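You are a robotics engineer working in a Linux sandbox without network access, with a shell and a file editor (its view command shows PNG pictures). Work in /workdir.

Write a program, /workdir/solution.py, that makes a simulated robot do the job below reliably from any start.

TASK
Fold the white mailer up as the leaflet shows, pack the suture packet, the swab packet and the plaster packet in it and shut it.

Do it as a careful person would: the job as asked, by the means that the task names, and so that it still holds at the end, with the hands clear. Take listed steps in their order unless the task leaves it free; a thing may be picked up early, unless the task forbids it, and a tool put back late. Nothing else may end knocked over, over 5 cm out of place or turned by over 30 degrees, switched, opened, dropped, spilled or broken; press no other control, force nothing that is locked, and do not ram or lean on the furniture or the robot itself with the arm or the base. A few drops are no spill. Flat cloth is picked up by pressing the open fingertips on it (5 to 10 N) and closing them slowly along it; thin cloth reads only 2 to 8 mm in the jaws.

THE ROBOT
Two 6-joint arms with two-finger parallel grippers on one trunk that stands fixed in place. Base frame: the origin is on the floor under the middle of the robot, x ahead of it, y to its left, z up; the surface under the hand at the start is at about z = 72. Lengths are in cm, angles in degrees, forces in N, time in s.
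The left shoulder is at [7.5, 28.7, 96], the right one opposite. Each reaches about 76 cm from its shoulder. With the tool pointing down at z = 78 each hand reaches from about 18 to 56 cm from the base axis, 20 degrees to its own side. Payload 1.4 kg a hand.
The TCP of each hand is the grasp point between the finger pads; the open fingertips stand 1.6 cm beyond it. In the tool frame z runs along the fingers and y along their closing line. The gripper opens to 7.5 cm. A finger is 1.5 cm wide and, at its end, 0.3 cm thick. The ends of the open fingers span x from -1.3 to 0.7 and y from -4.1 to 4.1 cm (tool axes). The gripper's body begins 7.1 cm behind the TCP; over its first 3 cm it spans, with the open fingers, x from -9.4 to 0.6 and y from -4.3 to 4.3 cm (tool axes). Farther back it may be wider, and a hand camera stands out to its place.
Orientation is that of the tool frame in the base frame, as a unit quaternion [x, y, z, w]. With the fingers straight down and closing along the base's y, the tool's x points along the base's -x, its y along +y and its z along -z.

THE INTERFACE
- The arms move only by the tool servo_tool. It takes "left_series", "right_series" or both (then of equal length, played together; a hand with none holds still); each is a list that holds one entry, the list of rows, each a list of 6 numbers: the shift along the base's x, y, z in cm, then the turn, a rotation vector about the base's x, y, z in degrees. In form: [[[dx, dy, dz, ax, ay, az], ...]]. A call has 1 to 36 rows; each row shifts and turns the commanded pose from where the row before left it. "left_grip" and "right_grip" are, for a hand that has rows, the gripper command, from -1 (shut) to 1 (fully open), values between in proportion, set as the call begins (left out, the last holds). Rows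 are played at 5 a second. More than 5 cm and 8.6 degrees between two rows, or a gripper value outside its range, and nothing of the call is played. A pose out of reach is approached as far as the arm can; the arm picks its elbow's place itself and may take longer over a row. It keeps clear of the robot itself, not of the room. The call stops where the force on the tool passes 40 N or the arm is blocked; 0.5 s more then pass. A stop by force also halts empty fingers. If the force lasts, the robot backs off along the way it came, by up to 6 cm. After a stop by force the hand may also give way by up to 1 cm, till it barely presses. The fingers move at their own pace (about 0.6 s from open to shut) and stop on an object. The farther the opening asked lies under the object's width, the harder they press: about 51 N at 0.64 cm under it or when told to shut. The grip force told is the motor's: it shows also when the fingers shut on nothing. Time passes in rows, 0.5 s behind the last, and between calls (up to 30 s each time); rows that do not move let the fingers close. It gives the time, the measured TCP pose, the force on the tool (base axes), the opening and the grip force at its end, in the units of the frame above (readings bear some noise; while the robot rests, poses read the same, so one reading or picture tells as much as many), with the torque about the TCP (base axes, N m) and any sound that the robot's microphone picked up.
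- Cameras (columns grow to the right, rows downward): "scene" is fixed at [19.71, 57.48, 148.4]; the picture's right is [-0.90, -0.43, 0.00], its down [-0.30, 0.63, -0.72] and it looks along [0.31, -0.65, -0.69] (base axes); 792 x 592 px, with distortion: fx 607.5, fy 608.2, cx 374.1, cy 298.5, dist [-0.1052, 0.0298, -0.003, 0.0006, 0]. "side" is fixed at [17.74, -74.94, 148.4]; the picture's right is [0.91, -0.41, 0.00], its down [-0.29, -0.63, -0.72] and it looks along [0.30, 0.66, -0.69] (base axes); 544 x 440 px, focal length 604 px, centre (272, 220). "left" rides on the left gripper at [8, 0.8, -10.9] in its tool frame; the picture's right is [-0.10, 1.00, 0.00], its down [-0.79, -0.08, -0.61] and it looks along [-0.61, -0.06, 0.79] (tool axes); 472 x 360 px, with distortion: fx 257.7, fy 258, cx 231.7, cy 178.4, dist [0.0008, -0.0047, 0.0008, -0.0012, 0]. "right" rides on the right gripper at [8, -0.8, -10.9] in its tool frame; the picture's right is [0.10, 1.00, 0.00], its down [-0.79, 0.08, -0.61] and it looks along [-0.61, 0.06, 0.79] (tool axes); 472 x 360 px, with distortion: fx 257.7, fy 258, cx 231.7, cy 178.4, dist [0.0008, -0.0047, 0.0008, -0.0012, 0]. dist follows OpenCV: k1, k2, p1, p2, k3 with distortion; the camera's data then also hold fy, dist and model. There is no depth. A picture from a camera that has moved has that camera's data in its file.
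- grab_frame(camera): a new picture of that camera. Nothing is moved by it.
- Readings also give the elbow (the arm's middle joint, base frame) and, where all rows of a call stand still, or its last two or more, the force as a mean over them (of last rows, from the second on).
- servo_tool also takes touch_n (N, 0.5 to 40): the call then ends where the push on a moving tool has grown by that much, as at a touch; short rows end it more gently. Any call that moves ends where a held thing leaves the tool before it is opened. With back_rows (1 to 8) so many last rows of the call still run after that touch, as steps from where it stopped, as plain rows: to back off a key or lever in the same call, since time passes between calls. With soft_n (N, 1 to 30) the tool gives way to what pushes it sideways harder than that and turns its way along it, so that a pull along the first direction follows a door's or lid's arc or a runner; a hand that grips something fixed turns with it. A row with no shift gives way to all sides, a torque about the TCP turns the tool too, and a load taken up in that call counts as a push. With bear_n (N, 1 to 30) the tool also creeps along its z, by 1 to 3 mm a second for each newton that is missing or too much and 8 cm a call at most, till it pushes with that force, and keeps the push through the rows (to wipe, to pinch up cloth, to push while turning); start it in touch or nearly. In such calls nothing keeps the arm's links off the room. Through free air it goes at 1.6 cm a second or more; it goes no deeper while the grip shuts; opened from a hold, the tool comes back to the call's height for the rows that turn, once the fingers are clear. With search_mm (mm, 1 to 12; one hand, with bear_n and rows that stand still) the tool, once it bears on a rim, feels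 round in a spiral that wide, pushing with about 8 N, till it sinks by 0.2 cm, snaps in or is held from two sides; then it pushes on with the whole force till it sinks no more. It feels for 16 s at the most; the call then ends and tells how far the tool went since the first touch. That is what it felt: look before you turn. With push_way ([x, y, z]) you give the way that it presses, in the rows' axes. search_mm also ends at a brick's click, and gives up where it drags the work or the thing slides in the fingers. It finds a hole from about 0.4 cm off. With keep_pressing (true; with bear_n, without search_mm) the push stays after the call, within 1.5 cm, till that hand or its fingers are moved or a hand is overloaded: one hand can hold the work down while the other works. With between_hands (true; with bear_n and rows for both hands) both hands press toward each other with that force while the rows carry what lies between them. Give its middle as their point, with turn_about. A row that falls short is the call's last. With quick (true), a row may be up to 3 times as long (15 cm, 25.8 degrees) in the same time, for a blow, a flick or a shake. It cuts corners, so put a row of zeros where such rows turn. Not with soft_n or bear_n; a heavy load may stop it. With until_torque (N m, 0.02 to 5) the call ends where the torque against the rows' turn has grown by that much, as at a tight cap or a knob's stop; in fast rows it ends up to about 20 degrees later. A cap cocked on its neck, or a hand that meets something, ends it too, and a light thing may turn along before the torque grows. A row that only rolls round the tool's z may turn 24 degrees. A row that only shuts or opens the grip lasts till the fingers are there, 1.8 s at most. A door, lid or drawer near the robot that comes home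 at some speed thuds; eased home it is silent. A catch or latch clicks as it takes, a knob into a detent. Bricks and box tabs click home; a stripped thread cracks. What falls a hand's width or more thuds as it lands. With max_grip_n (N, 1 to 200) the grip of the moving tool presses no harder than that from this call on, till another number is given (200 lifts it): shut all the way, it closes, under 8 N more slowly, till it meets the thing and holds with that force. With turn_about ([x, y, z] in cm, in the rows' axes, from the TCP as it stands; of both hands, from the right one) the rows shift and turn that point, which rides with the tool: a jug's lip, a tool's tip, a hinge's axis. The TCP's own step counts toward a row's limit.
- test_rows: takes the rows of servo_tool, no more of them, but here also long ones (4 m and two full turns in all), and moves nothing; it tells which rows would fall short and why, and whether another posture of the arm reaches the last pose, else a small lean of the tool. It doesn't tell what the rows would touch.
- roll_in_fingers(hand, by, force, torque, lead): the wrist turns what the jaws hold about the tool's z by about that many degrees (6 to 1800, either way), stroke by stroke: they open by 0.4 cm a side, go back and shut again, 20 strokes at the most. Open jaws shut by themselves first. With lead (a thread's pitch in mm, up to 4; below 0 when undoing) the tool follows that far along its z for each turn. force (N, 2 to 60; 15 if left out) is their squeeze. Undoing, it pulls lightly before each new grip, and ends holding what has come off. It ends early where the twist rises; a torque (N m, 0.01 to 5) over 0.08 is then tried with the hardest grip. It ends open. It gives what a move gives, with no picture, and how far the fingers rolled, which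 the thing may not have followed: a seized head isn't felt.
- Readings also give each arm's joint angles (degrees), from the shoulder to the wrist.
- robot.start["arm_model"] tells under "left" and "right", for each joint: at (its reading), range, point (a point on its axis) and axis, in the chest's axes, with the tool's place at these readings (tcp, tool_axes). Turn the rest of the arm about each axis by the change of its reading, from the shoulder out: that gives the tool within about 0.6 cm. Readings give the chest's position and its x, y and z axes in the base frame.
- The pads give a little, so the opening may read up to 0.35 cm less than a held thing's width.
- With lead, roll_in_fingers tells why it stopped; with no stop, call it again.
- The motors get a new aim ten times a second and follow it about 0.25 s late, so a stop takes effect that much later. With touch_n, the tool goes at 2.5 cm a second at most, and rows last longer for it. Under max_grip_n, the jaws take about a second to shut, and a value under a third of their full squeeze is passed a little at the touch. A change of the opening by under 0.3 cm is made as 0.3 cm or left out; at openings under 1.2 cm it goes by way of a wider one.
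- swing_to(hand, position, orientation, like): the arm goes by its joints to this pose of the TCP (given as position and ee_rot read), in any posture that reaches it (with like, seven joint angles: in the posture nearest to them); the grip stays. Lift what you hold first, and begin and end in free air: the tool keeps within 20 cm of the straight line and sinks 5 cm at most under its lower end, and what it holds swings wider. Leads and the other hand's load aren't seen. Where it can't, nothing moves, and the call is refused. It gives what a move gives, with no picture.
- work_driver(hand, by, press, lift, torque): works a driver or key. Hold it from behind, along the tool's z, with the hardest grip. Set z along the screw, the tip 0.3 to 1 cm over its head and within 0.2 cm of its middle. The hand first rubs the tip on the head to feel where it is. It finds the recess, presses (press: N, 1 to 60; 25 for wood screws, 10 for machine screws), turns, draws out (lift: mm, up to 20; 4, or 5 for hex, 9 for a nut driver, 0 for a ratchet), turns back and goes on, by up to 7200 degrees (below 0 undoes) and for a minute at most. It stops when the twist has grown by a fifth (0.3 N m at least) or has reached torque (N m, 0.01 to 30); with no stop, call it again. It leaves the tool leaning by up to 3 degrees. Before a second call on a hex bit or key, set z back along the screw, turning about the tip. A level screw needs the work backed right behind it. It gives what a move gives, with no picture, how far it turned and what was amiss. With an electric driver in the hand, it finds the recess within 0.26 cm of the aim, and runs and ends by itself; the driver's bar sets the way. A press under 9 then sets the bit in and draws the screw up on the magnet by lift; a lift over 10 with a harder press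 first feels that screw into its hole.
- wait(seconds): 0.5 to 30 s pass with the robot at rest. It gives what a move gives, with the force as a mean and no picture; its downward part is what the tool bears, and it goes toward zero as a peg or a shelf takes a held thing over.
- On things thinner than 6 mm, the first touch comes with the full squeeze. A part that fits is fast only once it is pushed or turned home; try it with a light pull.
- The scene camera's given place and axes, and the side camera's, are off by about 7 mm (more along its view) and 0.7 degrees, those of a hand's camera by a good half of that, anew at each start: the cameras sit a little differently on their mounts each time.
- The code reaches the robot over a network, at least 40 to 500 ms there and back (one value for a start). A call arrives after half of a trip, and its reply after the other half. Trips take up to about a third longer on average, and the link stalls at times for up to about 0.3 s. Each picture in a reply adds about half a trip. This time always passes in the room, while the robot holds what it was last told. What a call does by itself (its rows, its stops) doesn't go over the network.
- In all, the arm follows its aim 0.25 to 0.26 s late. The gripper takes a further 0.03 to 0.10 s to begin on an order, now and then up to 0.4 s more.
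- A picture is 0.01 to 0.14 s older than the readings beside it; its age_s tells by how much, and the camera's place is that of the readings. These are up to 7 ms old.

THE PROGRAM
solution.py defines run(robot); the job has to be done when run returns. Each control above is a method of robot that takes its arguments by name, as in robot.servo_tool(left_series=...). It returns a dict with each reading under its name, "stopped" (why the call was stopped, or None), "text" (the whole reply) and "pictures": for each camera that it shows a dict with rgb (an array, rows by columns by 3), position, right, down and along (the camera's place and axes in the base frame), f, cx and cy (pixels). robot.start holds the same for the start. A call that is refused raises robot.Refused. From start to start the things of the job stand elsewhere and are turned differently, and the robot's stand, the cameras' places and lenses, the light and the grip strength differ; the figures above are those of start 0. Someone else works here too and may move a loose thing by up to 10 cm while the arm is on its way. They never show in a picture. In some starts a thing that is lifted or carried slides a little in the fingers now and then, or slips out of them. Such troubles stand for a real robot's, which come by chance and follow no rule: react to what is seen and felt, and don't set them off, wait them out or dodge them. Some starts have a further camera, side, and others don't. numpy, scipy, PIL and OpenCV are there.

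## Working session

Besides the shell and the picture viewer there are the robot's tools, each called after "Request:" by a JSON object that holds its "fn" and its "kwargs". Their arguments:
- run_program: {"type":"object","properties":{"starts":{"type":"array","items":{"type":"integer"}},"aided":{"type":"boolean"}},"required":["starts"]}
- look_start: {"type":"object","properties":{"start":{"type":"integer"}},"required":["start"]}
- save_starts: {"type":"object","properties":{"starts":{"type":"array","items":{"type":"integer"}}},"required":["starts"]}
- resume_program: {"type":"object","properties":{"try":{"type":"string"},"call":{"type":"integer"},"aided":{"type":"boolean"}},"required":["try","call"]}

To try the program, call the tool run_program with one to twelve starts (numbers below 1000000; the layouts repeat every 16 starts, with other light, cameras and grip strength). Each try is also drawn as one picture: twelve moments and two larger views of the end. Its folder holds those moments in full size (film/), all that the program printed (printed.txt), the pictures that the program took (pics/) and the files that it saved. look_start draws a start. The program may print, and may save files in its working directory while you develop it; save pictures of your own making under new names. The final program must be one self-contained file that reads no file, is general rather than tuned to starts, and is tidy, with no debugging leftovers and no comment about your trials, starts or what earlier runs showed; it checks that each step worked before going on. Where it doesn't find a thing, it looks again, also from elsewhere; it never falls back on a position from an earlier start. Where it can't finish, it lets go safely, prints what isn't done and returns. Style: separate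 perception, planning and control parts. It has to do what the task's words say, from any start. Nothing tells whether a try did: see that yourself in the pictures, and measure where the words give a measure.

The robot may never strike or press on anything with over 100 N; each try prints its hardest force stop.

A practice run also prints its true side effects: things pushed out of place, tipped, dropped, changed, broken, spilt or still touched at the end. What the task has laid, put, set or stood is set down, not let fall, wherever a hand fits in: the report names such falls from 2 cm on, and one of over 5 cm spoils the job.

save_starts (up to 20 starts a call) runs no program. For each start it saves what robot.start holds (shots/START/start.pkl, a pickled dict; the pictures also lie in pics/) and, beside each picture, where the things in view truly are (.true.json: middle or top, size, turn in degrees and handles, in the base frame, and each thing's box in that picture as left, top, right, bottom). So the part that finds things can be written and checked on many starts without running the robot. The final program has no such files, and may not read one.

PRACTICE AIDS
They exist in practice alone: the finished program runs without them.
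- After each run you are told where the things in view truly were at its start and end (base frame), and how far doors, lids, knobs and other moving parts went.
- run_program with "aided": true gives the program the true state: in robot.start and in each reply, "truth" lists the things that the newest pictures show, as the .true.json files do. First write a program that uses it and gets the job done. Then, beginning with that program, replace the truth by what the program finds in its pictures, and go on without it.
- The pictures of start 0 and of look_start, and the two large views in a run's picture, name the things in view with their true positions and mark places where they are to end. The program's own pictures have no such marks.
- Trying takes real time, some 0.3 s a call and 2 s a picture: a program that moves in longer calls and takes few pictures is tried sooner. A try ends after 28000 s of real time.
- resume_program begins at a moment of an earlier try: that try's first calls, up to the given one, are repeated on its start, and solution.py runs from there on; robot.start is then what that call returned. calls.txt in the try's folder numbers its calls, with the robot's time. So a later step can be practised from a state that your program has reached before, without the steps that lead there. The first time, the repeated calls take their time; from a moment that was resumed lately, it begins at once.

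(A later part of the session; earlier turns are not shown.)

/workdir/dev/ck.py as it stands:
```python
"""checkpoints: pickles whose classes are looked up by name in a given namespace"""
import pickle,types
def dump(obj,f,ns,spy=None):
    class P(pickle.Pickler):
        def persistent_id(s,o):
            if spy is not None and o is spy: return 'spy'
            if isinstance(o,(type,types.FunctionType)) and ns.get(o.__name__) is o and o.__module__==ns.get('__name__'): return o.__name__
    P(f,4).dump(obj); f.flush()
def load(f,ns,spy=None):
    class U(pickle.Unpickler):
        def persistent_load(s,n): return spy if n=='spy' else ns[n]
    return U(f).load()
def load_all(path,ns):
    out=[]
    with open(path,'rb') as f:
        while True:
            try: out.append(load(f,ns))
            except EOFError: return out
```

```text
truly, at the end (base frame, cm): white mailer middle [41.2, 1.0, 72.1], turned -92.0 degrees; suture packet middle [43.4, 1.1, 73.1], turned -92.0 degrees; white mailer inside top [41.6, 1.0, 72.3], turned -92.0 degrees; swab packet middle [43.0, 1.3, 74.7], turned -93.0 degrees; plaster packet middle [42.5, 0.7, 76.3], turned 88.0 degrees; suture hank middle [28.8, 41.1, 75.7], turned -90.0 degrees; suture hank middle [28.8, 44.1, 75.7], turned -90.0 degrees; suture hank middle [28.8, 47.1, 75.7], turned -90.0 degrees; suture hank middle [28.8, 50.1, 75.7], turned -90.0 degrees; hank block middle [28.8, 48.5, 73.4], turned -90.0 degrees; suture hank middle [28.8, 53.1, 75.7], turned -90.0 degrees; domed lid middle [43.3, 50.0, 75.5], turned -90.0 degrees; white mailer left wall top middle [41.5, 10.0, 78.5], turned to 80.6 degrees (shut 90.0, open 0.0); white mailer right wall top middle [41.0, -8.0, 78.4], turned to 93.0 degrees (shut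 90.0, open 0.0); white mailer left outer wall middle [41.5, 10.4, 75.3], turned to 89.6 degrees (shut 90.0, open 0.0); white mailer left inner wall middle [41.5, 9.6, 75.5], turned to 98.7 degrees (shut 90.0, open 0.0)
truly, parts that move: white mailer right front ear turns from 90 (shut) to 0 (open) degrees: -0 at the start, -8.4 to 162.5 on the way, 89.5 at the end; white mailer front wall turns from 90 (shut) to 0 (open) degrees: 0 at the start, 0 to 139 on the way, 89.2 at the end; white mailer left inner wall turns from 90 (shut) to 0 (open) degrees: -0 at the start, -0 to 107.4 on the way, 98.7 at the end; white mailer right outer wall turns from 90 (shut) to 0 (open) degrees: -0 at the start, -3.6 to 90.4 on the way, 89.6 at the end; white mailer left wall top turns from 90 (shut) to 0 (open) degrees: -0 at the start, -5.4 to 98.2 on the way, 80.6 at the end; white mailer left front ear turns from 90 (shut) to 0 (open) degrees: -0 at the start, -8.4 to 157.7 on the way, 89.5 at the end; white mailer right wall top turns from 90 (shut) to 0 (open) degrees: -0 at the start, -5.3 to 98.1 on the way, 93 at the end; white mailer left outer wall turns from 90 (shut) to 0 (open) degrees: -0 at the start, -1.7 to 90.4 on the way, 89.6 at the end
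The mailer is folded, packed and shut.

start 185: the program ran to its end; ended at 1147 s after 492 calls; force stops 1, the hardest at 40 N; side effects: none; picture: runs/073_start185/film.png
truly, at the start (base frame, cm): white mailer middle [39.3, 10.5, 72.1], turned -95.0 degrees; suture packet middle [41.1, 48.0, 72.8], turned -169.0 degrees; white mailer inside top [39.7, 10.5, 72.3], turned -95.0 degrees; swab packet middle [64.5, 25.7, 72.8], turned 40.0 degrees; plaster packet middle [42.7, -30.7, 72.8], turned -121.0 degrees; white mailer right front ear middle [29.9, -0.1, 72.1], turned to -0.0 degrees (shut 90.0, open 0.0); white mailer right wall top middle [37.9, -5.4, 72.1], turned to 0.0 degrees (shut 90.0, open 0.0); white mailer right outer wall middle [38.2, -2.0, 72.1], turned to -0.0 degrees (shut 90.0, open 0.0); white mailer right inner wall middle [37.6, -8.8, 72.1], turned to 0.0 degrees (shut 90.0, open 0.0); white mailer front wall middle [30.8, 11.3, 72.1], turned to -0.0 degrees (shut 90.0, open 0.0); white mailer right back ear middle [46.7, -1.6, 72.1], turned to 0.0 degrees (shut 90.0, open 0.0); white mailer left front ear middle [31.9, 22.6, 72.1], turned to -0.0 degrees (shut 90.0, open 0.0); white mailer left outer wall middle [40.4, 23.0, 72.1], turned to -0.0 degrees (shut 90.0, open 0.0); white mailer left wall top middle [40.7, 26.4, 72.1], turned to 0.0 degrees (shut 90.0, open 0.0); white mailer left inner wall middle [41.0, 29.8, 72.1], turned to 0.0 degrees (shut 90.0, open 0.0); white mailer back wall middle [47.8, 9.7, 72.1], turned to -0.0 degrees (shut 90.0, open 0.0)
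truly, at the end (base frame, cm): white mailer middle [41.9, 1.2, 72.1], turned -89.0 degrees; suture packet middle [44.0, 1.1, 73.1], turned 91.0 degrees; swab packet middle [43.3, 1.2, 74.7], turned -89.0 degrees; plaster packet middle [43.0, 0.1, 76.3], turned -88.0 degrees; white mailer left wall top middle [41.8, 10.2, 78.5], turned to 81.0 degrees (shut 90.0, open 0.0); white mailer left front ear middle [38.7, 10.1, 75.2], turned to 89.5 degrees (shut 90.0, open 0.0); suture hank middle [38.8, 56.1, 75.7], turned -90.0 degrees; white mailer left outer wall middle [41.8, 10.5, 75.3], turned to 89.6 degrees (shut 90.0, open 0.0); white mailer left inner wall middle [41.8, 9.8, 75.5], turned to 98.3 degrees (shut 90.0, open 0.0); white mailer left lid wing middle [41.9, 9.3, 75.9], turned to 92.1 degrees (shut 90.0, open 0.0); white mailer right wall top middle [42.1, -7.8, 78.4], turned to 92.8 degrees (shut 90.0, open 0.0); white mailer left back ear middle [44.7, 10.3, 75.1], turned to 89.5 degrees (shut 90.0, open 0.0); suture hank middle [38.8, 59.1, 75.7], turned -90.0 degrees; white mailer right front ear middle [39.0, -7.9, 75.2], turned to 89.5 degrees (shut 90.0, open 0.0); white mailer right outer wall middle [42.1, -8.2, 75.3], turned to 89.6 degrees (shut 90.0, open 0.0); white mailer right inner wall middle [42.1, -7.4, 75.3], turned to 86.5 degrees (shut 90.0, open 0.0)
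truly, parts that move: white mailer right front ear turns from 90 (shut) to 0 (open) degrees: -0 at the start, -0.3 to 162.3 on the way, 89.5 at the end; white mailer right wall top turns from 90 (shut) to 0 (open) degrees: 0 at the start, -5.4 to 95 on the way, 92.8 at the end; white mailer right outer wall turns from 90 (shut) to 0 (open) degrees: -0 at the start, -2.8 to 90.4 on the way, 89.6 at the end; white mailer right inner wall turns from 90 (shut) to 0 (open) degrees: 0 at the start, 0 to 104.5 on the way, 86.5 at the end; white mailer front wall turns from 90 (shut) to 0 (open) degrees: -0 at the start, -0 to 134 on the way, 89.2 at the end; white mailer right back ear turns from 90 (shut) to 0 (open) degrees: 0 at the start, -11.9 to 144.5 on the way, 89.5 at the end; white mailer left front ear turns from 90 (shut) to 0 (open) degrees: -0 at the start, -0.2 to 159.8 on the way, 89.5 at the end; white mailer left outer wall turns from 90 (shut) to 0 (open) degrees: -0 at the start, -1.5 to 90.4 on the way, 89.6 at the end
folding a wing in: a hand fell short in row 1 (row 1: the arm can't take that pose from this posture; short by 0.0 cm and 3.0 degrees)
The mailer is folded, packed and shut.

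start 186: the program ran to its end; ended at 1161 s after 505 calls; force stops 0; side effects: none; picture: runs/073_start186/film.png
truly, at the start (base frame, cm): white mailer middle [39.2, -7.0, 72.1], turned -89.0 degrees; suture packet middle [35.2, 26.6, 72.8], turned 143.0 degrees; white mailer inside top [39.6, -7.0, 72.3], turned -89.0 degrees; swab packet middle [55.9, 17.0, 72.8], turned -37.0 degrees; plaster packet middle [63.1, -27.2, 72.8], turned -47.0 degrees; white mailer left inner wall middle [39.0, 12.4, 72.1], turned to 0.0 degrees (shut 90.0, open 0.0); white mailer left wall top middle [39.0, 9.0, 72.1], turned to 0.0 degrees (shut 90.0, open 0.0); white mailer right outer wall middle [39.3, -19.5, 72.1], turned to -0.0 degrees (shut 90.0, open 0.0); white mailer right front ear middle [30.9, -18.5, 72.1], turned to -0.0 degrees (shut 90.0, open 0.0); white mailer right wall top middle [39.3, -23.0, 72.1], turned to 0.0 degrees (shut 90.0, open 0.0); white mailer left outer wall middle [39.1, 5.5, 72.1], turned to -0.0 degrees (shut 90.0, open 0.0); white mailer right inner wall middle [39.4, -26.4, 72.1], turned to 0.0 degrees (shut 90.0, open 0.0); white mailer left front ear middle [30.7, 4.3, 72.1], turned to -0.0 degrees (shut 90.0, open 0.0); white mailer front wall middle [30.7, -7.1, 72.1], turned to 0.0 degrees (shut 90.0, open 0.0); white mailer right back ear middle [47.7, -18.3, 72.1], turned to 0.0 degrees (shut 90.0, open 0.0); white mailer left back ear middle [47.5, 4.4, 72.1], turned to 0.0 degrees (shut 90.0, open 0.0)
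truly, at the end (base frame, cm): white mailer middle [42.8, 1.6, 72.1], turned -90.0 degrees; suture packet middle [45.3, 2.2, 73.1], turned 90.0 degrees; white mailer inside top [43.2, 1.6, 72.3], turned -90.0 degrees; swab packet middle [44.8, 2.0, 74.7], turned -91.0 degrees; plaster packet middle [44.6, 1.7, 76.3], turned 90.0 degrees; suture hank middle [33.8, 41.1, 75.7], turned -90.0 degrees; suture hank middle [33.8, 44.1, 75.7], turned -90.0 degrees; suture hank middle [33.8, 47.1, 75.7], turned -90.0 degrees; suture hank middle [33.8, 50.1, 75.7], turned -90.0 degrees; hank block middle [33.8, 48.5, 73.4], turned -90.0 degrees; suture hank middle [33.8, 53.1, 75.7], turned -90.0 degrees; suture hank middle [33.8, 56.1, 75.7], turned -90.0 degrees; white mailer left wall top middle [42.8, 10.6, 78.5], turned to 80.6 degrees (shut 90.0, open 0.0); white mailer left front ear middle [39.7, 10.6, 75.2], turned to 89.5 degrees (shut 90.0, open 0.0); domed lid middle [48.3, 50.0, 75.5], turned -90.0 degrees; white mailer left outer wall middle [42.8, 10.9, 75.3], turned to 89.6 degrees (shut 90.0, open 0.0)
truly, parts that move: white mailer left inner wall turns from 90 (shut) to 0 (open) degrees: 0 at the start, -0.1 to 110.3 on the way, 98.7 at the end; white mailer left wall top turns from 90 (shut) to 0 (open) degrees: 0 at the start, -5 to 97.9 on the way, 80.6 at the end; white mailer right outer wall turns from 90 (shut) to 0 (open) degrees: -0 at the start, -2.8 to 90.4 on the way, 89.6 at the end; white mailer right front ear turns from 90 (shut) to 0 (open) degrees: -0 at the start, -1.3 to 163.6 on the way, 89.5 at the end; white mailer right wall top turns from 90 (shut) to 0 (open) degrees: 0 at the start, -5.4 to 84.1 on the way, 81.6 at the end;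 white mailer left outer wall turns from 90 (shut) to 0 (open) degrees: -0 at the start, -1.1 to 90.4 on the way, 89.6 at the end; white mailer right inner wall turns from 90 (shut) to 0 (open) degrees: 0 at the start, 0 to 111.5 on the way, 97.7 at the end; white mailer left front ear turns from 90 (shut) to 0 (open) degrees: -0 at the start, -1.4 to 158.8 on the way, 89.5 at the end
The mailer is folded, packed and shut.

start 187: the program ran to its end; ended at 1238 s after 470 calls; force stops 0; side effects: none; picture: runs/073_start187/film.png
truly, at the start (base frame, cm): white mailer middle [44.1, -11.8, 72.1], turned -88.0 degrees; suture packet middle [49.0, 23.5, 72.8], turned 33.0 degrees; white mailer inside top [44.5, -11.8, 72.3], turned -88.0 degrees; swab packet middle [56.5, 11.1, 72.8], turned 153.0 degrees; plaster packet middle [56.6, -41.6, 72.8], turned 8.0 degrees; white mailer right front ear middle [36.0, -23.4, 72.1], turned to -0.0 degrees (shut 90.0, open 0.0); white mailer front wall middle [35.6, -12.0, 72.1], turned to -0.0 degrees (shut 90.0, open 0.0); white mailer left inner wall middle [43.5, 7.6, 72.1], turned to 0.0 degrees (shut 90.0, open 0.0); white mailer right outer wall middle [44.5, -24.3, 72.1], turned to -0.0 degrees (shut 90.0, open 0.0); white mailer left wall top middle [43.6, 4.2, 72.1], turned to 0.0 degrees (shut 90.0, open 0.0); white mailer right wall top middle [44.6, -27.8, 72.1], turned to 0.0 degrees (shut 90.0, open 0.0); white mailer left front ear middle [35.4, -0.7, 72.1], turned to -0.0 degrees (shut 90.0, open 0.0); white mailer left outer wall middle [43.7, 0.7, 72.1], turned to -0.0 degrees (shut 90.0, open 0.0); white mailer right inner wall middle [44.7, -31.2, 72.1], turned to 0.0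 degrees (shut 90.0, open 0.0); white mailer right back ear middle [52.8, -22.9, 72.1], turned to 0.0 degrees (shut 90.0, open 0.0); suture hank middle [43.8, 36.1, 75.7], turned -90.0 degrees
truly, at the end (base frame, cm): white mailer middle [42.0, -1.0, 72.2], turned -94.0 degrees; suture packet middle [44.2, -0.8, 73.1], turned -93.0 degrees; white mailer inside top [42.4, -1.1, 72.3], turned -94.0 degrees; plaster packet middle [43.3, -1.8, 76.3], turned 87.0 degrees; suture hank middle [43.8, 36.1, 75.7], turned -90.0 degrees; suture hank middle [43.8, 39.1, 75.7], turned -90.0 degrees; suture hank middle [43.8, 42.1, 75.7], turned -90.0 degrees; suture hank middle [43.8, 45.1, 75.7], turned -90.0 degrees; suture hank middle [43.8, 48.1, 75.7], turned -90.0 degrees; hank block middle [43.8, 43.5, 73.4], turned -90.0 degrees; suture hank middle [43.8, 51.1, 75.7], turned -90.0 degrees; white mailer right wall top middle [41.3, -10.0, 78.4], turned to 94.9 degrees (shut 90.0, open 0.0); white mailer right front ear middle [38.3, -9.8, 75.2], turned to 89.5 degrees (shut 90.0, open 0.0); white mailer right outer wall middle [41.3, -10.4, 75.3], turned to 89.6 degrees (shut 90.0, open 0.0); white mailer left wall top middle [42.7, 7.9, 78.5], turned to 81.0 degrees (shut 90.0, open 0.0); white mailer right inner wall middle [41.3, -9.7, 75.3], turned to 85.5 degrees (shut 90.0, open 0.0)
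truly, parts that move: white mailer right front ear turns from 90 (shut) to 0 (open) degrees: -0 at the start, -0 to 169.5 on the way, 89.5 at the end; white mailer front wall turns from 90 (shut) to 0 (open) degrees: -0 at the start, -0 to 130.9 on the way, 89.2 at the end; white mailer left inner wall turns from 90 (shut) to 0 (open) degrees: 0 at the start, -0.1 to 99.6 on the way, 98.3 at the end; white mailer right outer wall turns from 90 (shut) to 0 (open) degrees: -0 at the start, -4.2 to 90.4 on the way, 89.6 at the end; white mailer left wall top turns from 90 (shut) to 0 (open) degrees: 0 at the start, -5.4 to 98.2 on the way, 81 at the end; white mailer right wall top turns from 90 (shut) to 0 (open) degrees: 0 at the start, -5.5 to 98.1 on the way, 94.9 at the end; white mailer left front ear turns from 90 (shut) to 0 (open) degrees: -0 at the start, -0 to 157.4 on the way, 89.5 at the end; white mailer left outer wall turns from 90 (shut) to 0 (open) degrees: -0 at the start, -1.7 to 90.4 on the way, 89.6 at the end
folding a wing in: a hand fell short in row 1 (row 1: the arm can't take that pose from this posture; short by 0.0 cm and 3.0 degrees)
The mailer is folded, packed and shut.
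```

```bash
cd /workdir; cp solution.py tmp/solution_073.py; ls runs/073_start176 runs/073_start176/film; ls runs/073_start176/pics | wc -l; ls runs/073_start176/pics | tail -90 | tr '\n' ' '; head -c 1500 runs/073_start176/calls.txt; cat dev/hooks.py dev/e8.py; cat dev/probe.py
```

```text
runs/073_start176:
calls.txt
film
film.png
pics
printed.txt
solution.py

runs/073_start176/film:
00_0s.png
01_51s.png
02_95s.png
03_138s.png
04_225s.png
05_353s.png
06_549s.png
07_721s.png
08_890s.png
09_1046s.png
10_1287s.png
11_1568s.png
282
617_right.json 617_right.png 627_left.json 627_left.png 628_right.json 628_right.png 638_left.json 638_left.png 639_right.json 639_right.png 648_left.json 648_left.png 649_right.json 649_right.png 654_left.json 654_left.png 655_right.json 655_right.png 657_left.json 657_left.png 658_right.json 658_right.png 660_left.json 660_left.png 661_right.json 661_right.png 663_left.json 663_left.png 664_right.json 664_right.png 666_left.json 666_left.png 667_right.json 667_right.png 670_left.json 670_left.png 671_right.json 671_right.png 673_left.json 673_left.png 674_right.json 674_right.png 676_left.json 676_left.png 677_right.json 677_right.png 679_left.json 679_left.png 680_right.json 680_right.png 682_left.json 682_left.png 683_right.json 683_right.png 685_left.json 685_left.png 686_right.json 686_right.png 688_left.json 688_left.png 689_right.json 689_right.png 691_left.json 691_left.png 692_right.json 692_right.png 694_left.json 694_left.png 695_right.json 695_right.png 697_left.json 697_left.png 698_right.json 698_right.png 700_left.json 700_left.png 701_right.json 701_right.png 703_left.json 703_left.png 704_right.json 704_right.png 706_left.json 706_left.png 707_right.json 707_right.png 709_left.json 709_left.png 710_right.json 710_right.png 1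 3.1 s servo_tool
2 3.3 s grab_frame
3 4.4 s grab_frame
4 8.6 s servo_tool
5 8.9 s grab_frame
6 11.9 s servo_tool
7 12.2 s grab_frame
8 18.3 s servo_tool
9 18.5 s grab_frame
10 22.0 s servo_tool
11 22.2 s grab_frame
12 24.7 s servo_tool
13 25.0 s grab_frame
14 31.1 s servo_tool
15 31.4 s grab_frame
16 34.0 s servo_tool
17 34.3 s grab_frame
18 38.8 s servo_tool
19 39.0 s grab_frame
20 41.7 s servo_tool
21 41.9 s grab_frame
22 44.4 s servo_tool
23 44.6 s grab_frame
24 51.1 s servo_tool
25 51.3 s grab_frame
26 54.5 s servo_tool
27 54.7 s grab_frame
28 58.2 s servo_tool
29 58.4 s grab_frame
30 64.9 s servo_tool
31 65.2 s grab_frame
32 68.4 s servo_tool
33 68.6 s grab_frame
34 72.3 s servo_tool
35 72.6 s grab_frame
36 77.2 s grab_frame
37 77.6 s grab_frame
38 80.1 s servo_tool
39 80.3 s grab_frame
40 83.0 s servo_tool
41 83.3 s grab_frame
42 85.7 s servo_tool
43 85.9 s grab_frame
44 88.8 s servo_tool
45 89.1 s grab_frame
46 91.8 s servo_tool
47 92.0 s grab_frame
48 94.5 s servo_tool
49 94.7 s grab_frame
50 95.0 s grab_frame
51 95.4 s grab_frame
52 101.5 s servo_tool
53 101.7 s grab_frame
54 102.1 s grab_frame
55 106.5 s servo_tool
56 106.8 s grab_frame
57 108.8 s servo_tool
58 110.4 s servo_tool
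59 113.9 s servo_tool
60 115.9 s servo_tool
61 118.8 s servo_tool
62 120.5 s servo_tool
63 122.1 s servo_tool
64 124.7 s servo_tool
65 127.6 s servo_tool
66 131.0 s servo_tool
67 131.2 s grab_frame
68 133.0 s servo_tool
69 134.6 s servo_tool
70 138.0 s servo_tool
71 139.9 s servo_tool
72 
# ---------------------------------------------------------------- development hooks
import sys,os,inspect,copy; sys.path.insert(0,'/workdir/dev')
import ck
np.set_printoptions(precision=1,suppress=True,linewidth=200)
def short(n): return n.replace('white mailer ','').replace('right ','R').replace('left ','L').replace(' wall','').replace('wall ','').replace('front ear','fe').replace('back ear','be').replace('lid wing','wing').replace(' flap','').replace('outer','out').replace('inner','in')
_rtj=Hand.command_for
def _spy_rtj(self,q,at=TIP,push=np.zeros(3)): self.at=at; return _rtj(self,q,at,push)
Hand.command_for=_spy_rtj
_look=Crew.look
def _spy_look(self,camera):
    v=_look(self,camera); s=self.robot
    if isinstance(s,Spy):
        w=copy.copy(v); w.rgb=cv2.imencode('.png',np.ascontiguousarray(v.rgb))[1]; w.grey=w.blocked=None; w.hidden=np.packbits(v.hidden>0)
        ck.dump((s.n,camera,w,s.true_mailer() if s.truth else None,s.job.mailer,{k:t for k,t in s.truth.items() if 'packet' in k},dict(s.job.stirred),inspect.stack(0)[2 if '<' in inspect.stack(0)[1].function else 1].function,s.ages()),s.views,globals())
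    return v
Crew.look=_spy_look
class Spy:
    def __init__(s,robot):
        s.robot=robot; s.Refused=robot.Refused; s.start=robot.start; s.n=0; s.log=open('log.txt','w'); s.views=open('views.pkl','wb'); s.truth={}; s.shown={}; s.job=None
        s.skip_to=None; s.stop_at='#'; s.resumed=robot.start.get('t',1)>0; s.note(s.start)
        if s.resumed:
            run,n,s.skip_to,s.stop_at=open('/workdir/dev/resume.txt').read().split(); s.n=int(n)
            s.old,s.truth,s.start,s.extra=ck.load(open(f'/workdir/runs/{run}/ck_{n}.pkl','rb'),globals(),s)
    def mark(s,label='',extra=None):
        ck.dump((s.job,s.truth,dict(s.start,pictures={}),extra),open(f'ck_{s.n}.pkl','wb'),globals(),s); s.say(s.n,'MARK',label)
    def note(s,r):
        for t in r.get('truth') or []: s.truth[t['name']]=dict(t,n=s.n)
    def ages(s): return {n:s.n-s.truth.get('white mailer '+n,{'n':-999})['n'] for n in CREASES}
    def true_mailer(s):
        m=s.truth['white mailer']; f=dict(s.job.mailer.folds) if s.job.mailer else dict.fromkeys(CREASES,0.)
        f.update({n:s.truth['white mailer '+n]['now'] for n in CREASES if 'white mailer '+n in s.truth})
        M=Mailer(*m['centre'][:2],wrapped(m['yaw']+90),f)
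        if getattr(s.job,'frame',None) is not None: a,b=s.job.frame; M=M.moved_to(*(b.origin+about_z(b.yaw-a.yaw)@(M.origin-a.origin))[:2],wrapped(M.yaw+b.yaw-a.yaw))
        return M
    def say(s,*a): print(*a,file=s.log,flush=True)
    def __getattr__(s,name):
        def call(**a):
            s.n+=1; r=getattr(s.robot,name)(**a); s.note(r); who=[f.function for f in inspect.stack(0)[1:7] if f.function not in('send','play','take','<listcomp>','run','_spy_look')][:2]; txt=''
            if 'white mailer' in s.truth:
                m=s.true_mailer(); ch={n:v for n,v in m.folds.items() if abs(v-s.shown.get(n,0))>2}; s.shown.update(ch); tilt=s.truth['white mailer']['tilt']
                txt=f"box {m.x:.1f} {m.y:.1f} {m.yaw:.0f}{' T%d'%tilt if tilt>1 else ''} | "+' '.join(f'{short(n)}={v:.0f}' for n,v in ch.items())
            else: m=s.job.mailer
            for side,h in s.job.crew.hands.items():
                if h.name+'_series' in a and m is not None:
                    h.read(r); P=Place(m,side)
                    at=getattr(h,'at',TIP); at=at if abs(at[1])<.01 else np.array([at[0],np.sign(at[1])*h.opening/2,at[2]])
                    txt+=f" | {h.name[0]} {P.local(h.point(at))} F{np.round(P.axes.T@-np.array(r[h.name+'_wrist_force'])).astype(int)} op{h.opening:.1f}"+(f" g{h.squeeze:.0f}" if h.squeeze>1 and h.opening>.05 else '')
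            s.say(f"{s.n} t{r.get('t',0):.0f} {'<'.join(who)}",txt,*[f'{k}:{v}' for k,v in r.items() if not k.startswith(('left_','right_','chest','left joints','right joints','stopped in')) and k not in('text','t','truth','pictures','taken') and v]); return r
        return call
def dev_job(robot):
    spy=Spy(robot); job=spy.job=Job(spy)
    if spy.resumed:
        crew=job.crew; job.__dict__.update(spy.old.__dict__); crew.__dict__.update(job.crew.__dict__); job.crew=crew
    return spy,job

_achieve=Job.achieve
def _spy_achieve(self,what,done,step,*a,tries=4):
    spy=self.crew.robot
    if spy.skip_to and spy.skip_to not in what: return
    spy.skip_to=None
    if spy.stop_at in what: raise GiveUp('dev stop')
    def logged(*a):
        if 'straight' not in what or True: spy.mark(what)
        try: step(*a)
        except Trouble as e: spy.say(spy.n,'TROUBLE',e); raise
    _achieve(self,what,done,logged,*a,tries=tries)
Job.achieve=_spy_achieve
_bear=Job.get_bearings
def _spy_bear(self):
    _bear(self); spy=self.crew.robot
    if spy.truth:
        t=spy.true_mailer(); self.frame=t,self.mailer
        spy.say(spy.n,'BEARINGS off',self.mailer.pose-t.pose,'station',self.station,list(self.crew.fixed_poses),*[f"{k[:3]} {np.hypot(p.x-spy.truth[k]['centre'][0],p.y-spy.truth[k]['centre'][1]):.1f}" for k,p in self.packets.items() if k in spy.truth])
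    for h in self.crew.hands.values(): spy.say('cal',h.arm.errors)
Job.get_bearings=_spy_bear
def run(robot):
    spy,job=dev_job(robot)
    try: job.do(); print('DONE')
    except GiveUp as e: print('GAVE UP',e)
    spy.mark('end')
    with suppress(Trouble): job.crew.swing(*map(parked,SIDES),openings=dict.fromkeys(SIDES,OPEN))
    job.crew.look('scene')
import time
_track=track_mailer
def track_mailer(views,before,stirred):
    t=time.process_time(); fit=_track(views,before,stirred); track_mailer.last=f'{len(views)}v {time.process_time()-t:.1f}s {fit.share:.2f}/{fit.expected.sum():.0f}'; return fit
_survey=Job.survey
OVERRIDE=False
def _checked_survey(self,*sides):
    spy=self.crew.robot; lost=None
    try: _survey(self,*sides)
    except Trouble as e: lost=e
    if not spy.truth or getattr(spy.job,'frame',None) is None:
        spy.say(spy.n,'SEEN',track_mailer.last,self.mailer.pose,*[f'{short(n)}={v:.0f}' for n,v in self.mailer.folds.items() if abs(v)>3],'LOST' if lost else '')
        if lost: raise lost
        return
    T,M,ages=spy.true_mailer(),self.mailer,spy.ages(); d=(M.origin-T.origin)@about_z(T.yaw); dy=wrapped(M.yaw-T.yaw)
    far=SIDE_NAME[-sides[0]] if len(sides)==1 else '#'
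    err={n:whole_fold(M,n)-whole_fold(T,n) for n in FLAPS if ages[n]<len(sides) and not n.startswith(far)}
    wrong=[n for n,e in err.items() if abs(e)>15]; off=np.linalg.norm(d)>.9 or abs(dy)>3.5
    spy.say(spy.n,'SEEN',track_mailer.last,f'd {d[0]:.2f} {d[1]:.2f} {dy:.1f}',*[f'{short(n)}{whole_fold(T,n):.0f}{e:+.0f}' for n,e in err.items() if abs(e)>3.5],'WRONG' if wrong or off else '','LOST' if lost else '')
    if OVERRIDE and (wrong or off or lost):
        self.mailer=replace(T,folds={n:T.folds[n] if ages[n]<len(sides) else M.folds[n] for n in CREASES}); self.stirred={}
    elif lost: raise lost
Job.survey=_checked_survey
_take=Crew.take
def _timed_take(self,reply):
    if reply.get('t',0)>2000 and not getattr(self,'late',0): self.late=1; raise GiveUp('dev time limit')
    return _take(self,reply)
Crew.take=_timed_take
def run(robot):
    s=robot.start; T={t['name']:t for t in s.get('truth') or []}
    print({k:v for k,v in s.items() if k in('stopped','heard')})
    for c in('scene','left','right'): T.update({t['name']:t for t in robot.grab_frame(camera=c).get('truth') or []})
    m=T['white mailer']; M=Mailer(*m['centre'][:2],wrapped(m['yaw']+90)); print('box',M.pose,'tilt',m['tilt'],*[f"{short(n)}={T['white mailer '+n]['now']:.0f}" for n in CREASES if 'white mailer '+n in T])
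    for side in SIDES:
        h=SIDE_NAME[side]; P=Place(M,side); R=Rotation.from_quat(s[h+'_ee_rot']).as_matrix()
        print(h,P.local(s[h+'_position']+R@TIP),'z',np.round(P.axes.T@R[:,2],2),'F',P.axes.T@-np.array(s[h+'_wrist_force']),'op',s[h+'_opening'],'g',s[h+'_grasp_force'])
```

```bash
cd /workdir; cat src/40_plan.py
```

```text
# ======================================================================================
# Planning: waypoints in the mailer's frame
# ======================================================================================

OPEN = 7.5
DOWN = np.array([0, 0, -1.0])
TIP = np.array([-0.3, 0, 1.6])      # the end of the shut fingers in the tool frame
PADS = np.array([-0.5, 0, 0.8])     # where they hold a packet
MIDDLE = np.array([5, 0, CARD])     # of the flat blank
LEAST_X = 42                        # of the box, once the wrists need room in front of the trunk
SLOW, STEADY, FAST = 0.4, 1.0, 3.0  # cm a row


@dataclass
class Waypoint:
    side: int
    point: np.ndarray
    turn: np.ndarray
    push: np.ndarray    # the force that the hand is to exert there
    at: np.ndarray      # the point of the hand that is meant, in the tool frame
    pace: float


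def raised(goal, height):
    return replace(goal, point=goal.point + [0, 0, height])


def backed(goal, distance):
    """The waypoint moved back along the fingers."""
    return replace(goal, point=goal.point - distance * goal.turn[:, 2])


def posture(camera, pitch=0.0, roll=0.0):
    """Tool axes of a hand that points down, with its camera toward the azimuth `camera`.

    It leans toward its camera by `pitch`, and toward the azimuth camera + 90 by `roll`.
    """
    return about_z(camera) @ rotation([-roll, 0, 0]) @ rotation([0, pitch, 0]) @ np.diag([1.0, -1, -1])


def lowest(turn):
    """The point of the shut fingers' end that meets a level surface first."""
    return TIP + [np.clip(-3 * turn[2, 0], -0.5, 0.5), 0, 0]


def fingertip(turn, which, opening):
    """The same for one open finger's pad: +1 is the one toward which a positive roll leans."""
    return lowest(turn) + [0, -which * opening / 2, 0]


class Place:
    """Makes waypoints for one hand in the mailer's frame, mirrored so that v runs to the hand's side."""

    def __init__(self, mailer, side):
        self.mailer, self.side, self.origin = mailer, side, mailer.origin
        self.mirror = np.diag([1.0, side, 1.0])
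        self.axes = about_z(mailer.yaw) @ self.mirror

    def __call__(self, point, turn, pace=STEADY, push=(0, 0, 0), at=TIP):
        return Waypoint(self.side, self.origin + self.axes @ point, self.axes @ turn @ self.mirror,
                        self.axes @ push, self.mirror @ at, pace)

    def local(self, point):
        return self.axes.T @ (point - self.origin)

    def behind(self, name, spot, gap, folds):
        """The point `gap` off a panel's outer face, at a spot of the flat blank, if it were folded so."""
        turn, shift = self.mailer.with_folds(folds).panel_frames()[name]
        return self.local(turn @ self.mirror @ [*spot, -gap] + shift)

    def sweep(self, name, keys, pace=STEADY):
        """Waypoints behind a panel as it folds, through keys (fold, u, v, gap, posture)."""
        way = []
        for (*first, first_turn), (*last, last_turn) in zip(keys, keys[1:]):
            for share in steps(0, 1, 8 / max(abs(last[0] - first[0]), 8))[bool(way):]:
                fold, u, v, gap = first + share * (np.array(last) - first)
                turn = rotation(share * rotvec_of(last_turn @ first_turn.T)) @ first_turn
                point = self.behind(name, (u, v), gap, {name: fold})
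                way.append(self(np.maximum(point, [-np.inf, -np.inf, 1.2]), turn, pace))
        return way


def parked(side):
    return Place(Mailer(0, 0, 0), side)((30, 33, 24), posture(170), FAST)


def out_of_the_way(side):
    """Leaves the whole work place to the other arm."""
    return Place(Mailer(0, 0, 0), side)((29, 42, 24), posture(170), FAST)


def standby(at):
    """Clear of the mailer however it is folded, with the hand's camera on it."""
    if at.mailer.folds[part(at.side, "outer wall")] > 70:
        return at((0, 23, 21), posture(100, 33), FAST)
    return at((-3, 21, 18), posture(100, 20), FAST)


def second_look(mailer, side):
    return Place(mailer, side)((-7, 22, 25), posture(120, 22), FAST)


def table_looks(side):
    """Poses from which a hand's camera sees its half of the table."""
    at = Place(Mailer(0, 0, 0), side)
    return [at((40, 39, 22), posture(185)), at((29, 22, 24), posture(200, -8)), parked(side)]


def facing_robot(mailer, most=0):
    """The mailer as if it were turned about its middle to within so many degrees of straight."""
    yaw = np.clip(wrapped(mailer.yaw), -most, most)
    return mailer.moved_to(*(mailer.origin + (about_z(mailer.yaw) - about_z(yaw)) @ MIDDLE)[:2], yaw)


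def calibration_looks(blank, side):
    """Poses over the blank that differ in all joints."""
    x, y, _ = facing_robot(blank).pose
    at = Place(Mailer(np.clip(x, 37, 43), np.clip(y, -10, 10), 0), side)
    return [at((0, 14, 10), posture(180, 10)), at((0, 12, 10), posture(180, 10, 35)),
            at((-6, 8, 10), posture(90, 25, -30)), at((-4, 8, 10), posture(150, 25, -25)),
            at((10, 13, 11), posture(180, 10, -50)), at((6, 10, 10), posture(90, 30, 35)),
            at((0, 16, 10), posture(90, 35))]


def work_place(bare, blank, edge):
    """The pose (x, y, yaw) for the work: on the table, and as clear of the things beside it as the reach allows."""
    beside = (MAP_X > max(edge + 2, LEAST_X - 9)) & (MAP_X < LEAST_X + 5) & ~bare & ~cells_under(blank.corners(), 4)
    taken = MAP_Y[0, beside.sum(0) >= 6]
    y = sum(-side * np.clip(35 - (side * taken[side * taken > 24]).min(initial=35), 0, 2) for side in SIDES)
    return np.array([np.clip(edge + HALF_DEPTH + 1, 36, 43), y, 0])


def route(mailer, goal):
    """The mailer's poses as it is slid to a goal (x, y, yaw): its middle goes straight, and a big turn comes last."""
    turn = wrapped(goal[2] - mailer.yaw)
    first, last = (np.r_[pose[:2], 0] + about_z(pose[2]) @ MIDDLE for pose in (mailer.pose, goal))
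    early = np.clip(turn, -25, 25)
    keys = [(first + share * (last - first), share * early) for share in steps(0, 1, 0.1)]
    keys += [(last, turned) for turned in steps(early, turn, 8)[1:]]
    return [mailer.moved_to(*(middle - about_z(mailer.yaw + turned) @ MIDDLE)[:2], wrapped(mailer.yaw + turned))
            for middle, turned in keys]


def needed_room(mailer, goal):
    """The cells that the mailer passes on its way to the work place, and those that the work there takes."""
    x, y = max(goal[0], LEAST_X), goal[1]
    work = [np.array([(x + u, y + side * v) for u, v in half for side in SIDES])
            for half in (((-19, 29), (3, 29), (8, 21)), ((0, 21), (16, 21), (26, 19)))]
    fingers = np.c_[rectangle(-15, -11, -9, 9), np.zeros(4)] @ about_z(mailer.yaw).T + mailer.origin
    passed = [panel for passing in route(mailer, goal) for panel in passing.corners()]
    return cells_under([*work, fingers, *passed], 1.5)


@dataclass
class Pinch:
    """How a hand rolls a flap up, with one finger on the card inside its crease and one behind its edge."""
    side: int
    crease: tuple           # a point (u, v) of it
    camera: float
    inner: int              # which finger stands on the card
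    length: float           # of the flap
    tilt: float = 48
    pitch: tuple = (0, 0)   # at first and at last
    most_inset: float = 2.0
    bite: float = 19
    dip: float = 4          # of the outer finger, so that it gets behind the edge of a flap that lies flat

    @property
    def inward(self):
        return self.inner * about_z(self.camera)[:, 1]

    def root(self, fold):
        """Where the inner finger stands."""
        inset = np.clip(OPEN - 0.45 - self.length * cosd(fold) - CARD * sind(fold), 0, self.most_inset)
        return np.array([*self.crease, CARD]) + inset * self.inward

    def waypoint(self, mailer, root, share, opening=OPEN, force=0, pace=STEADY, dip=0):
        turn = posture(self.camera, np.interp(share, (0, 1), self.pitch), self.inner * (share * self.tilt - dip))
        return Place(mailer, self.side)(root, turn, pace, force * DOWN, fingertip(turn, self.inner, opening))


def front_wall_pinch(arms, mailer):
    """The pinch on the front wall that is in easiest reach where the mailer lies, or None."""
    def strain(pinch):
        root, arm = pinch.root(mailer.folds[FRONT]), arms[pinch.side]
        first, last = pinch.waypoint(mailer, root, 0, dip=pinch.dip), pinch.waypoint(mailer, root, 1, 2)
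        if not arm.has_room_to_press(first):
            return np.inf
        return max(3, 1.5 * arm.shortfall(first), arm.shortfall(raised(first, 8)), arm.shortfall(last))

    def dip(side):
        """A hand that presses tips onto the finger that is farther from its shoulder."""
        outward = unit((mailer.origin - arms[side].points[0]) * [1, 1, 0])
        return 4 + 1.8 * min(outward @ about_z(mailer.yaw)[:, 0], 0)

    choices = product((20, 30, 5), (5.5, -5.5), ((90, -1), (270, 1)), SIDES)
    best = min((Pinch(side, (-HALF_DEPTH, v), camera, inner, HEIGHT, pitch=(0, pitch), dip=dip(side))
                for pitch, v, (camera, inner), side in choices), key=strain)
    return best if strain(best) < 9 else None


def shift_into_reach(arms, blank, station):
    """The shortest drag after which the flat blank's front wall can be pinched up."""
    middle = blank.origin + about_z(blank.yaw) @ MIDDLE
    homeward = (np.r_[station[:2], 0] + MIDDLE - middle) * [1, 1, 0]
    ways = sorted((about_z(azimuth)[:, 0] for azimuth in range(0, 360, 45)), key=lambda way: -way @ homeward)
    for length, way in product((3, 5, 8, 12), ways):
        x, y, _ = middle + length * way
        if station[0] < x < max(middle[0], 50) and abs(y) < max(abs(middle[1]), 14):
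            if all(front_wall_pinch(arms, blank.moved_to(*blank.pose + share * length * way)) for share in (0.6, 1)):
                return length * way
    return homeward


def slide_by_front_wall(arms, mailer, goal):
    """The longest stretch of the route that a hand can go with the standing front wall in its fingers.

    Gives the hand's waypoints and the mailer as it then lies.
    """
    poses, fold, best = route(mailer, goal), mailer.folds[FRONT], []
    sides = SIDES if mailer.y > -5 else SIDES[::-1]
    for inward, pitch, v, (camera, way), side in product((0, 20), (15, 0, 30), (4, -4), ((90, 1), (270, -1)), sides):
        free, held = (Place(mailer, side).behind(FRONT, (-9.6, v), -CARD / 2, {FRONT: now})
                      for now in (fold, fold + inward))
        turn = posture(camera, pitch, way * (90 - fold - inward))
        stretch = [Place(pose, side)(held if index else free, turn) for index, pose in enumerate(poses)]
        if arms[side].reaches(stretch[len(best)], stretch[0], backed(stretch[0], 4), slack=3):
            within = takewhile(lambda at: arms[side].reaches(at, raised(at, 8), backed(at, 3), slack=4), stretch)
            best = max(best, list(within), key=len)
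        if len(best) == len(poses):
            break
    if len(best) < 2:
        raise Trouble("no hand reaches the front wall")
    return best, poses[len(best) - 1]


def clearance(mailer, *waypoints):
    """How near the hand's bulk comes to the mailer at these waypoints."""
    points = np.array([first + share * (last - first) for panel in mailer.corners()
                       for first, last in product(panel, panel) for share in (0.25, 0.5, 1)])
    local = np.concatenate([(points - goal.point) @ goal.turn + goal.at for goal in waypoints])[:, None]
    return np.linalg.norm(local - np.clip(local, *HAND_BOXES), axis=2).min()


def packet_grasp(arm, side, packet, mailer):
    """The waypoint at which a hand takes a packet across its width, and its pitch; None if it is out of reach."""
    yaws = wrapped(packet.yaw - 90 - 60 * side, 180) + 60 * side + np.array([0, 180 * side])
    leans = (13, 0), (25, 0), (0, 0), (13, 8), (13, -8), (25, 8), (25, -8), (-15, 0)
    best, most_room = None, -1
    for (pitch, roll), yaw in product(leans, yaws):
        at = Place(Mailer(packet.x, packet.y, yaw), side)
        goal = at((0, 0.5, packet.level + 1.2), posture(90, pitch, roll), at=PADS)
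        way = goal, raised(goal, 5), backed(goal, 9)
        room = min(clearance(mailer, *way), 3.5)
        if room > most_room and arm.reaches(*way):
            best, most_room = (goal, pitch), room
    return best


def moved_along(goal, packet, moved):
    """The waypoint that lies to the moved packet as the given one does to the packet."""
    turn = about_z(wrapped(moved.yaw - packet.yaw, 180))
    point = [moved.x, moved.y, 0] + turn @ (goal.point - [packet.x, packet.y, 0])
    return replace(goal, point=point, turn=turn @ goal.turn)


def laid_down(side, packet, pitch):
    """The waypoint of a hand that sets down a packet which lies lengthwise ahead."""
    return Place(Mailer(packet.x, packet.y, 90 * side), side)((0, 0.5, 1.3), posture(90, pitch), at=PADS)


def lies_in(packet, cells):
    return (cells_under([packet.corners()]) & cells).any()


def free_spots(arm, side, packet, pitch, needed, others, bare):
    """The packet laid lengthwise ahead on spots that are free and in a hand's reach, the near and roomy ones first."""
    def share(cells, margin):
        window = [2 * int((size / 2 + margin) / CELL) + 1 for size in (packet.width, packet.length)]
        return cv2.blur(np.float32(cells), window)

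    taken = needed | cells_under([other.corners() for other in others], 1.2)
    cost = (np.hypot(MAP_X - packet.x, MAP_Y - packet.y) + 6 * np.maximum(np.abs(MAP_Y) - 35, 0) + 0.5 * MAP_X
            + 200 * (1 - share(bare, 3)) + 200 * share(taken, 1.5))
    reach = np.hypot(MAP_X - arm.points[0, 0], MAP_Y - arm.points[0, 1])
    cost[(share(taken | ~bare, 0.7) > 0) | (np.abs(reach - 42) > 16) | (np.abs(side * MAP_Y - 21) > 21)] = np.inf
    while np.isfinite(cost.min()):
        spot = replace(packet, x=MAP_X.flat[cost.argmin()], y=MAP_Y.flat[cost.argmin()], yaw=0.0)
        if arm.reaches(laid_down(side, spot, pitch), raised(laid_down(side, spot, pitch), 4), slack=3):
            yield spot
        cost[np.hypot(MAP_X - spot.x, MAP_Y - spot.y) < 0.9] = np.inf


def core(cells):
    """What is left of the needed room where the table has no more to spare."""
    return cv2.distanceTransform(np.uint8(cells), cv2.DIST_L2, 3) * CELL > 3


def packet_spot(arm, side, packet, pitch, needed, others, bare):
    """The best free spot for a packet that leaves one for the others that are in the way on its side."""
    waiting = [other for other in others if side * other.y > 0 and lies_in(other, needed)]
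    for room, later in ((needed, waiting), (needed, []), (core(needed), [])):
        for spot in free_spots(arm, side, packet, pitch, room, others, bare):
            if all(any(free_spots(arm, side, other, 13, room, [spot], bare)) for other in later):
                return spot
    raise Trouble(f"there is no free spot for the {packet.name}")


EDGES_DOWN = posture(270, -50)      # the fingers' slanting edges lie level
EDGE = np.array([-2.4, 0, -0.3])    # a point of these edges
EAR_SPAN = 6.1                      # the opening of fingers that lie on both ears of a side


def on_front_ear(at, wall, ear):
    """Waypoint of the front finger on the front ear, at these folds, with the other finger a little higher.

    It lies near the wall, since it would slip down the ear's slanting end.
    """
    name = part(at.side, "front ear")
    point = at.behind(name, (-11.38, 10.85), -CARD / 2, {FRONT: wall, name: ear})
    return at(point, rotation([0, -8, 0]) @ EDGES_DOWN, SLOW, at=EDGE + [0, EAR_SPAN / 2, 0])


def on_both_ears(at, wall, opening):
    return at(at.local(on_front_ear(at, wall, 84).point) + [opening / 2, 0, 0], EDGES_DOWN, SLOW, at=EDGE)


def there_and_back(way):
    return way, [replace(goal, pace=max(goal.pace, 1.2)) for goal in way[-2::-1]]


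# The ways of shut fingers that get behind a flap and push it so far over that it springs back to square.

def front_wall_way(at):
    upright, turn = posture(90, 25), posture(90, 25, 20)
    u = -HALF_DEPTH - HEIGHT * cosd(at.mailer.folds[FRONT]) - 1.7
    over = at.sweep(FRONT, [(90, -10.3, 0, 0.3, turn), (120, -10.3, 0, 0.3, turn), (152, -10.6, 0, 0.1, upright)])
    return there_and_back([at((u, 14, 13), upright), at((u, 0, 10), upright, FAST), at((u, 0, 2.5), upright),
                           at((min(u + 3, -7.5), 0, 3), turn), *over, replace(over[-1], push=12 * DOWN)])


def back_wall_upright_way(at, now):
    """This one only pushes the back wall upright, by the tuck flap that stands out from it."""
    low, high = posture(180, 25, -50), posture(180, 10, -45)
    up = at.sweep(BACK, [(now, 23.3, 16, 2.5, low), (now, 23.3, 6.3, 2.5, low), (now + 10, 23.3, 6.3, 1.2, low),
                         (max(now + 15, 89), 23.3, 6.3, 0.5, high)])
    return [at((10, 21, 16), low), *up], at.sweep(BACK, [(77, 23.3, 6.3, 1.2, high), (77, 23.3, 17, 1.2, high)], 1.5)


def back_wall_way(at):
    up, away = back_wall_upright_way(at, at.mailer.folds[BACK])
    over = at.sweep(BACK, [(95, 23.3, 6.3, 0.6, posture(180, 10, -45)), (122, 21, 6.3, 0.4, posture(140, 0, -30)),
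                           (128, 15, 4, 0.4, posture(100, 15, -15)), (132, 10.8, 2, 0.3, posture(90, 20, -10)),
                           (152, 10.8, 2, 0.1, posture(90, 20))])
    return [*up, *over, replace(over[-1], push=12 * DOWN)], [*over[::-1], *away]


def front_ear_way(at):
    name, first = part(at.side, "front ear"), posture(90, 40, 20)
    now = at.mailer.folds[name]
    way = at.sweep(name, [(now, -7.4, 13.2, 2, first), (now + 10, -7.4, 13.2, 0.4, first),
                          (max(now + 15, 90), -7.4, 12.9, 0.5, posture(90, 45, 5)),
                          (150, -7.4, 12.8, 0.2, posture(90, 35, -5)),
                          (174, -7.4, 12.8, 0.1, posture(90, 35, -8))], 0.8)
    return there_and_back([raised(way[0], 9), *way])


def back_ear_way(at):
    name, first = part(at.side, "back ear"), posture(180, 10, -55)
    now = at.mailer.folds[name]
    start = at.sweep(name, [(now, 7.8, 17, 2, first), (now, 7.8, 12.3, 2, first), (now + 10, 7.8, 12.3, 0.6, first),
                            (max(now + 15, 60), 7.8, 12.3, 0.6, posture(180, 20, -52))], 0.8)
    over = at.sweep(name, [(65, 7.8, 12.3, 0.6, posture(180, 20, -52)), (90, 7.8, 12.3, 0.5, posture(180, 28, -50)),
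                           (125, 7.8, 12.3, 0.6, posture(180, 42, -40)),
                           (154, 7.8, 12.3, 0.5, posture(180, 44, -25))], 0.8)
    return [at((2, 21, 12), first), *start, *over], [*there_and_back(over)[1], at((1, 18, 8), first, 2)]


def wing_way(at):
    name, first = part(at.side, "lid wing"), posture(180, 10, -55)
    now = at.mailer.folds[name]
    way = at.sweep(name, [(now, 16.6, 17, 2, first), (now, 16.6, 12.2, 2, first), (now + 10, 16.6, 12.2, 0.6, first),
                          (max(now + 15, 90), 16.6, 11.9, 0.5, posture(180, 28, -55)),
                          (145, 16.6, 11.9, 0.5, posture(180, 42, -48)),
                          (178, 16.6, 12.0, 0.2, posture(180, 45, -45))], 0.8)
    there, back = there_and_back([at((2, 21, 14), first), *way])
    return [*there, replace(there[-1], push=at.axes @ [4, 0, 0])], back
```

```bash
cd /workdir; ls -l --time-style=+%H:%M runs/073_*/film.png runs/072_*/film.png | awk '{print $6,$7}' | tr '\n' ' '; echo; ls runs/073_start176/pics | grep png | awk -F_ '$1>430 && $1<620' | tr '\n' ' '; echo; ls runs/073_start183/pics | grep png | awk -F_ '$1>430 && $1<620' | tr '\n' ' '; echo; cat runs/073_start176/pics/617_right.json; cat tools_mosaic.py; sed -n 440,450p runs/073_start176/calls.txt; cat dev/vw.py; cat dev/load.py
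```

```text
00:00 runs/072_start164/film.png 00:00 runs/072_start165/film.png 00:00 runs/072_start166/film.png 00:00 runs/072_start167/film.png 00:00 runs/072_start168/film.png 00:00 runs/072_start169/film.png 00:00 runs/072_start170/film.png 00:00 runs/072_start171/film.png 00:00 runs/072_start172/film.png 00:00 runs/072_start173/film.png 00:00 runs/072_start174/film.png 00:00 runs/072_start175/film.png 00:00 runs/073_start176/film.png 00:00 runs/073_start177/film.png 00:00 runs/073_start178/film.png 00:00 runs/073_start179/film.png 00:00 runs/073_start180/film.png 00:00 runs/073_start181/film.png 00:00 runs/073_start182/film.png 00:00 runs/073_start183/film.png 00:00 runs/073_start184/film.png 00:00 runs/073_start185/film.png 00:00 runs/073_start186/film.png 00:00 runs/073_start187/film.png 
436_left.png 439_left.png 440_right.png 443_right.png 457_right.png 460_left.png 461_right.png 479_left.png 480_right.png 497_left.png 498_right.png 521_left.png 522_right.png 558_left.png 559_right.png 593_left.png 594_right.png 604_left.png 605_right.png 616_left.png 617_right.png 
442_left.png 446_left.png 447_right.png 449_right.png 461_right.png 464_left.png 465_right.png 483_left.png 484_right.png 502_left.png 503_right.png 526_left.png 527_right.png 559_left.png 560_right.png 593_left.png 594_right.png 604_left.png 605_right.png 616_left.png 617_right.png 
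{"position": [51.54, -36.46, 98.78], "right": [-0.9994, -0.0107, 0.0332], "down": [0.027, 0.3634, 0.9313], "along": [-0.0219, 0.9316, -0.3629], "f": 257.7, "cx": 231.7, "cy": 178.4, "fy": 258.0, "dist": [0.0008, -0.0047, 0.0008, -0.0012, 0], "model": "radial", "age_s": 0.034}import pickle, cv2, numpy as np, sys
cam=sys.argv[1]; ids=list(map(int,sys.argv[3:]))
ims=[]
for i in ids:
    s=pickle.load(open(f'shots/{i}/start.pkl','rb'))
    if cam not in s['pictures']: print(i,'no',cam); continue
    im=s['pictures'][cam]['rgb'][:,:,::-1].copy()
    print(i, im.shape, list(s['pictures']))
    im=cv2.resize(im,(792,592))
    cv2.putText(im,str(i),(5,30),0,1,(0,0,255),2)
    ims.append(im)
while len(ims)%2: ims.append(ims[0]*0)
cv2.imwrite(sys.argv[2],np.vstack([np.hstack(ims[i:i+2]) for i in range(0,len(ims),2)]))
440 1113.6 s servo_tool
441 1113.9 s grab_frame
442 1114.2 s grab_frame
443 1119.2 s servo_tool
444 1121.6 s servo_tool
445 1124.5 s servo_tool
446 1126.9 s servo_tool
447 1128.6 s servo_tool
448 1131.4 s servo_tool
449 1134.3 s servo_tool
450 1135.7 s servo_tool
"""logged views: vs=views('045_start3') -> list of (call, camera, View, true mailer, job mailer, packets)"""
from load import *
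import load,ck
def revive(w):
    rgb=cv2.imdecode(w.rgb,1); v=View(dict(rgb=rgb,f=1,cx=0,cy=0,position=w.position,right=w.axes[0],down=w.axes[1],along=w.axes[2]))
    for k,x in w.__dict__.items():
        if x is not None and k not in('rgb','hidden'): setattr(v,k,x)
    if getattr(w,'hidden',None) is not None and w.hidden.ndim==1: v.hidden=np.unpackbits(w.hidden)[:v.grey.size].reshape(v.grey.shape); v.blocked|=v.hidden
    return v
def views(run):
    return [(n,c,revive(w),*r) for n,c,w,*r in ck.load_all(f'/workdir/runs/{run}/views.pkl',load.__dict__)]
"""exec the src parts into one namespace for offline tests"""
import glob,sys
sys.path.insert(0,'/workdir/dev')
for _f in sorted(glob.glob('/workdir/src/[0-9]*.py')): exec(compile(open(_f).read(),_f,'exec'),globals())
np.set_printoptions(precision=2,suppress=True,linewidth=200)
def overlay(view,mailer,span=3,k=2):
    im=cv2.resize(view.rgb[:,:,::-1],None,fx=k,fy=k,interpolation=cv2.INTER_CUBIC); o=Outline(view,mailer); off,f=o.match(span)
    for p,a,b in zip(o.pixels,off,f): cv2.circle(im,tuple(np.int32(((p+.5)*k-.5)*16)),20,(0,200,0) if b and abs(a)<1.3 else (0,0,255),-1,16,4)
    return im
```

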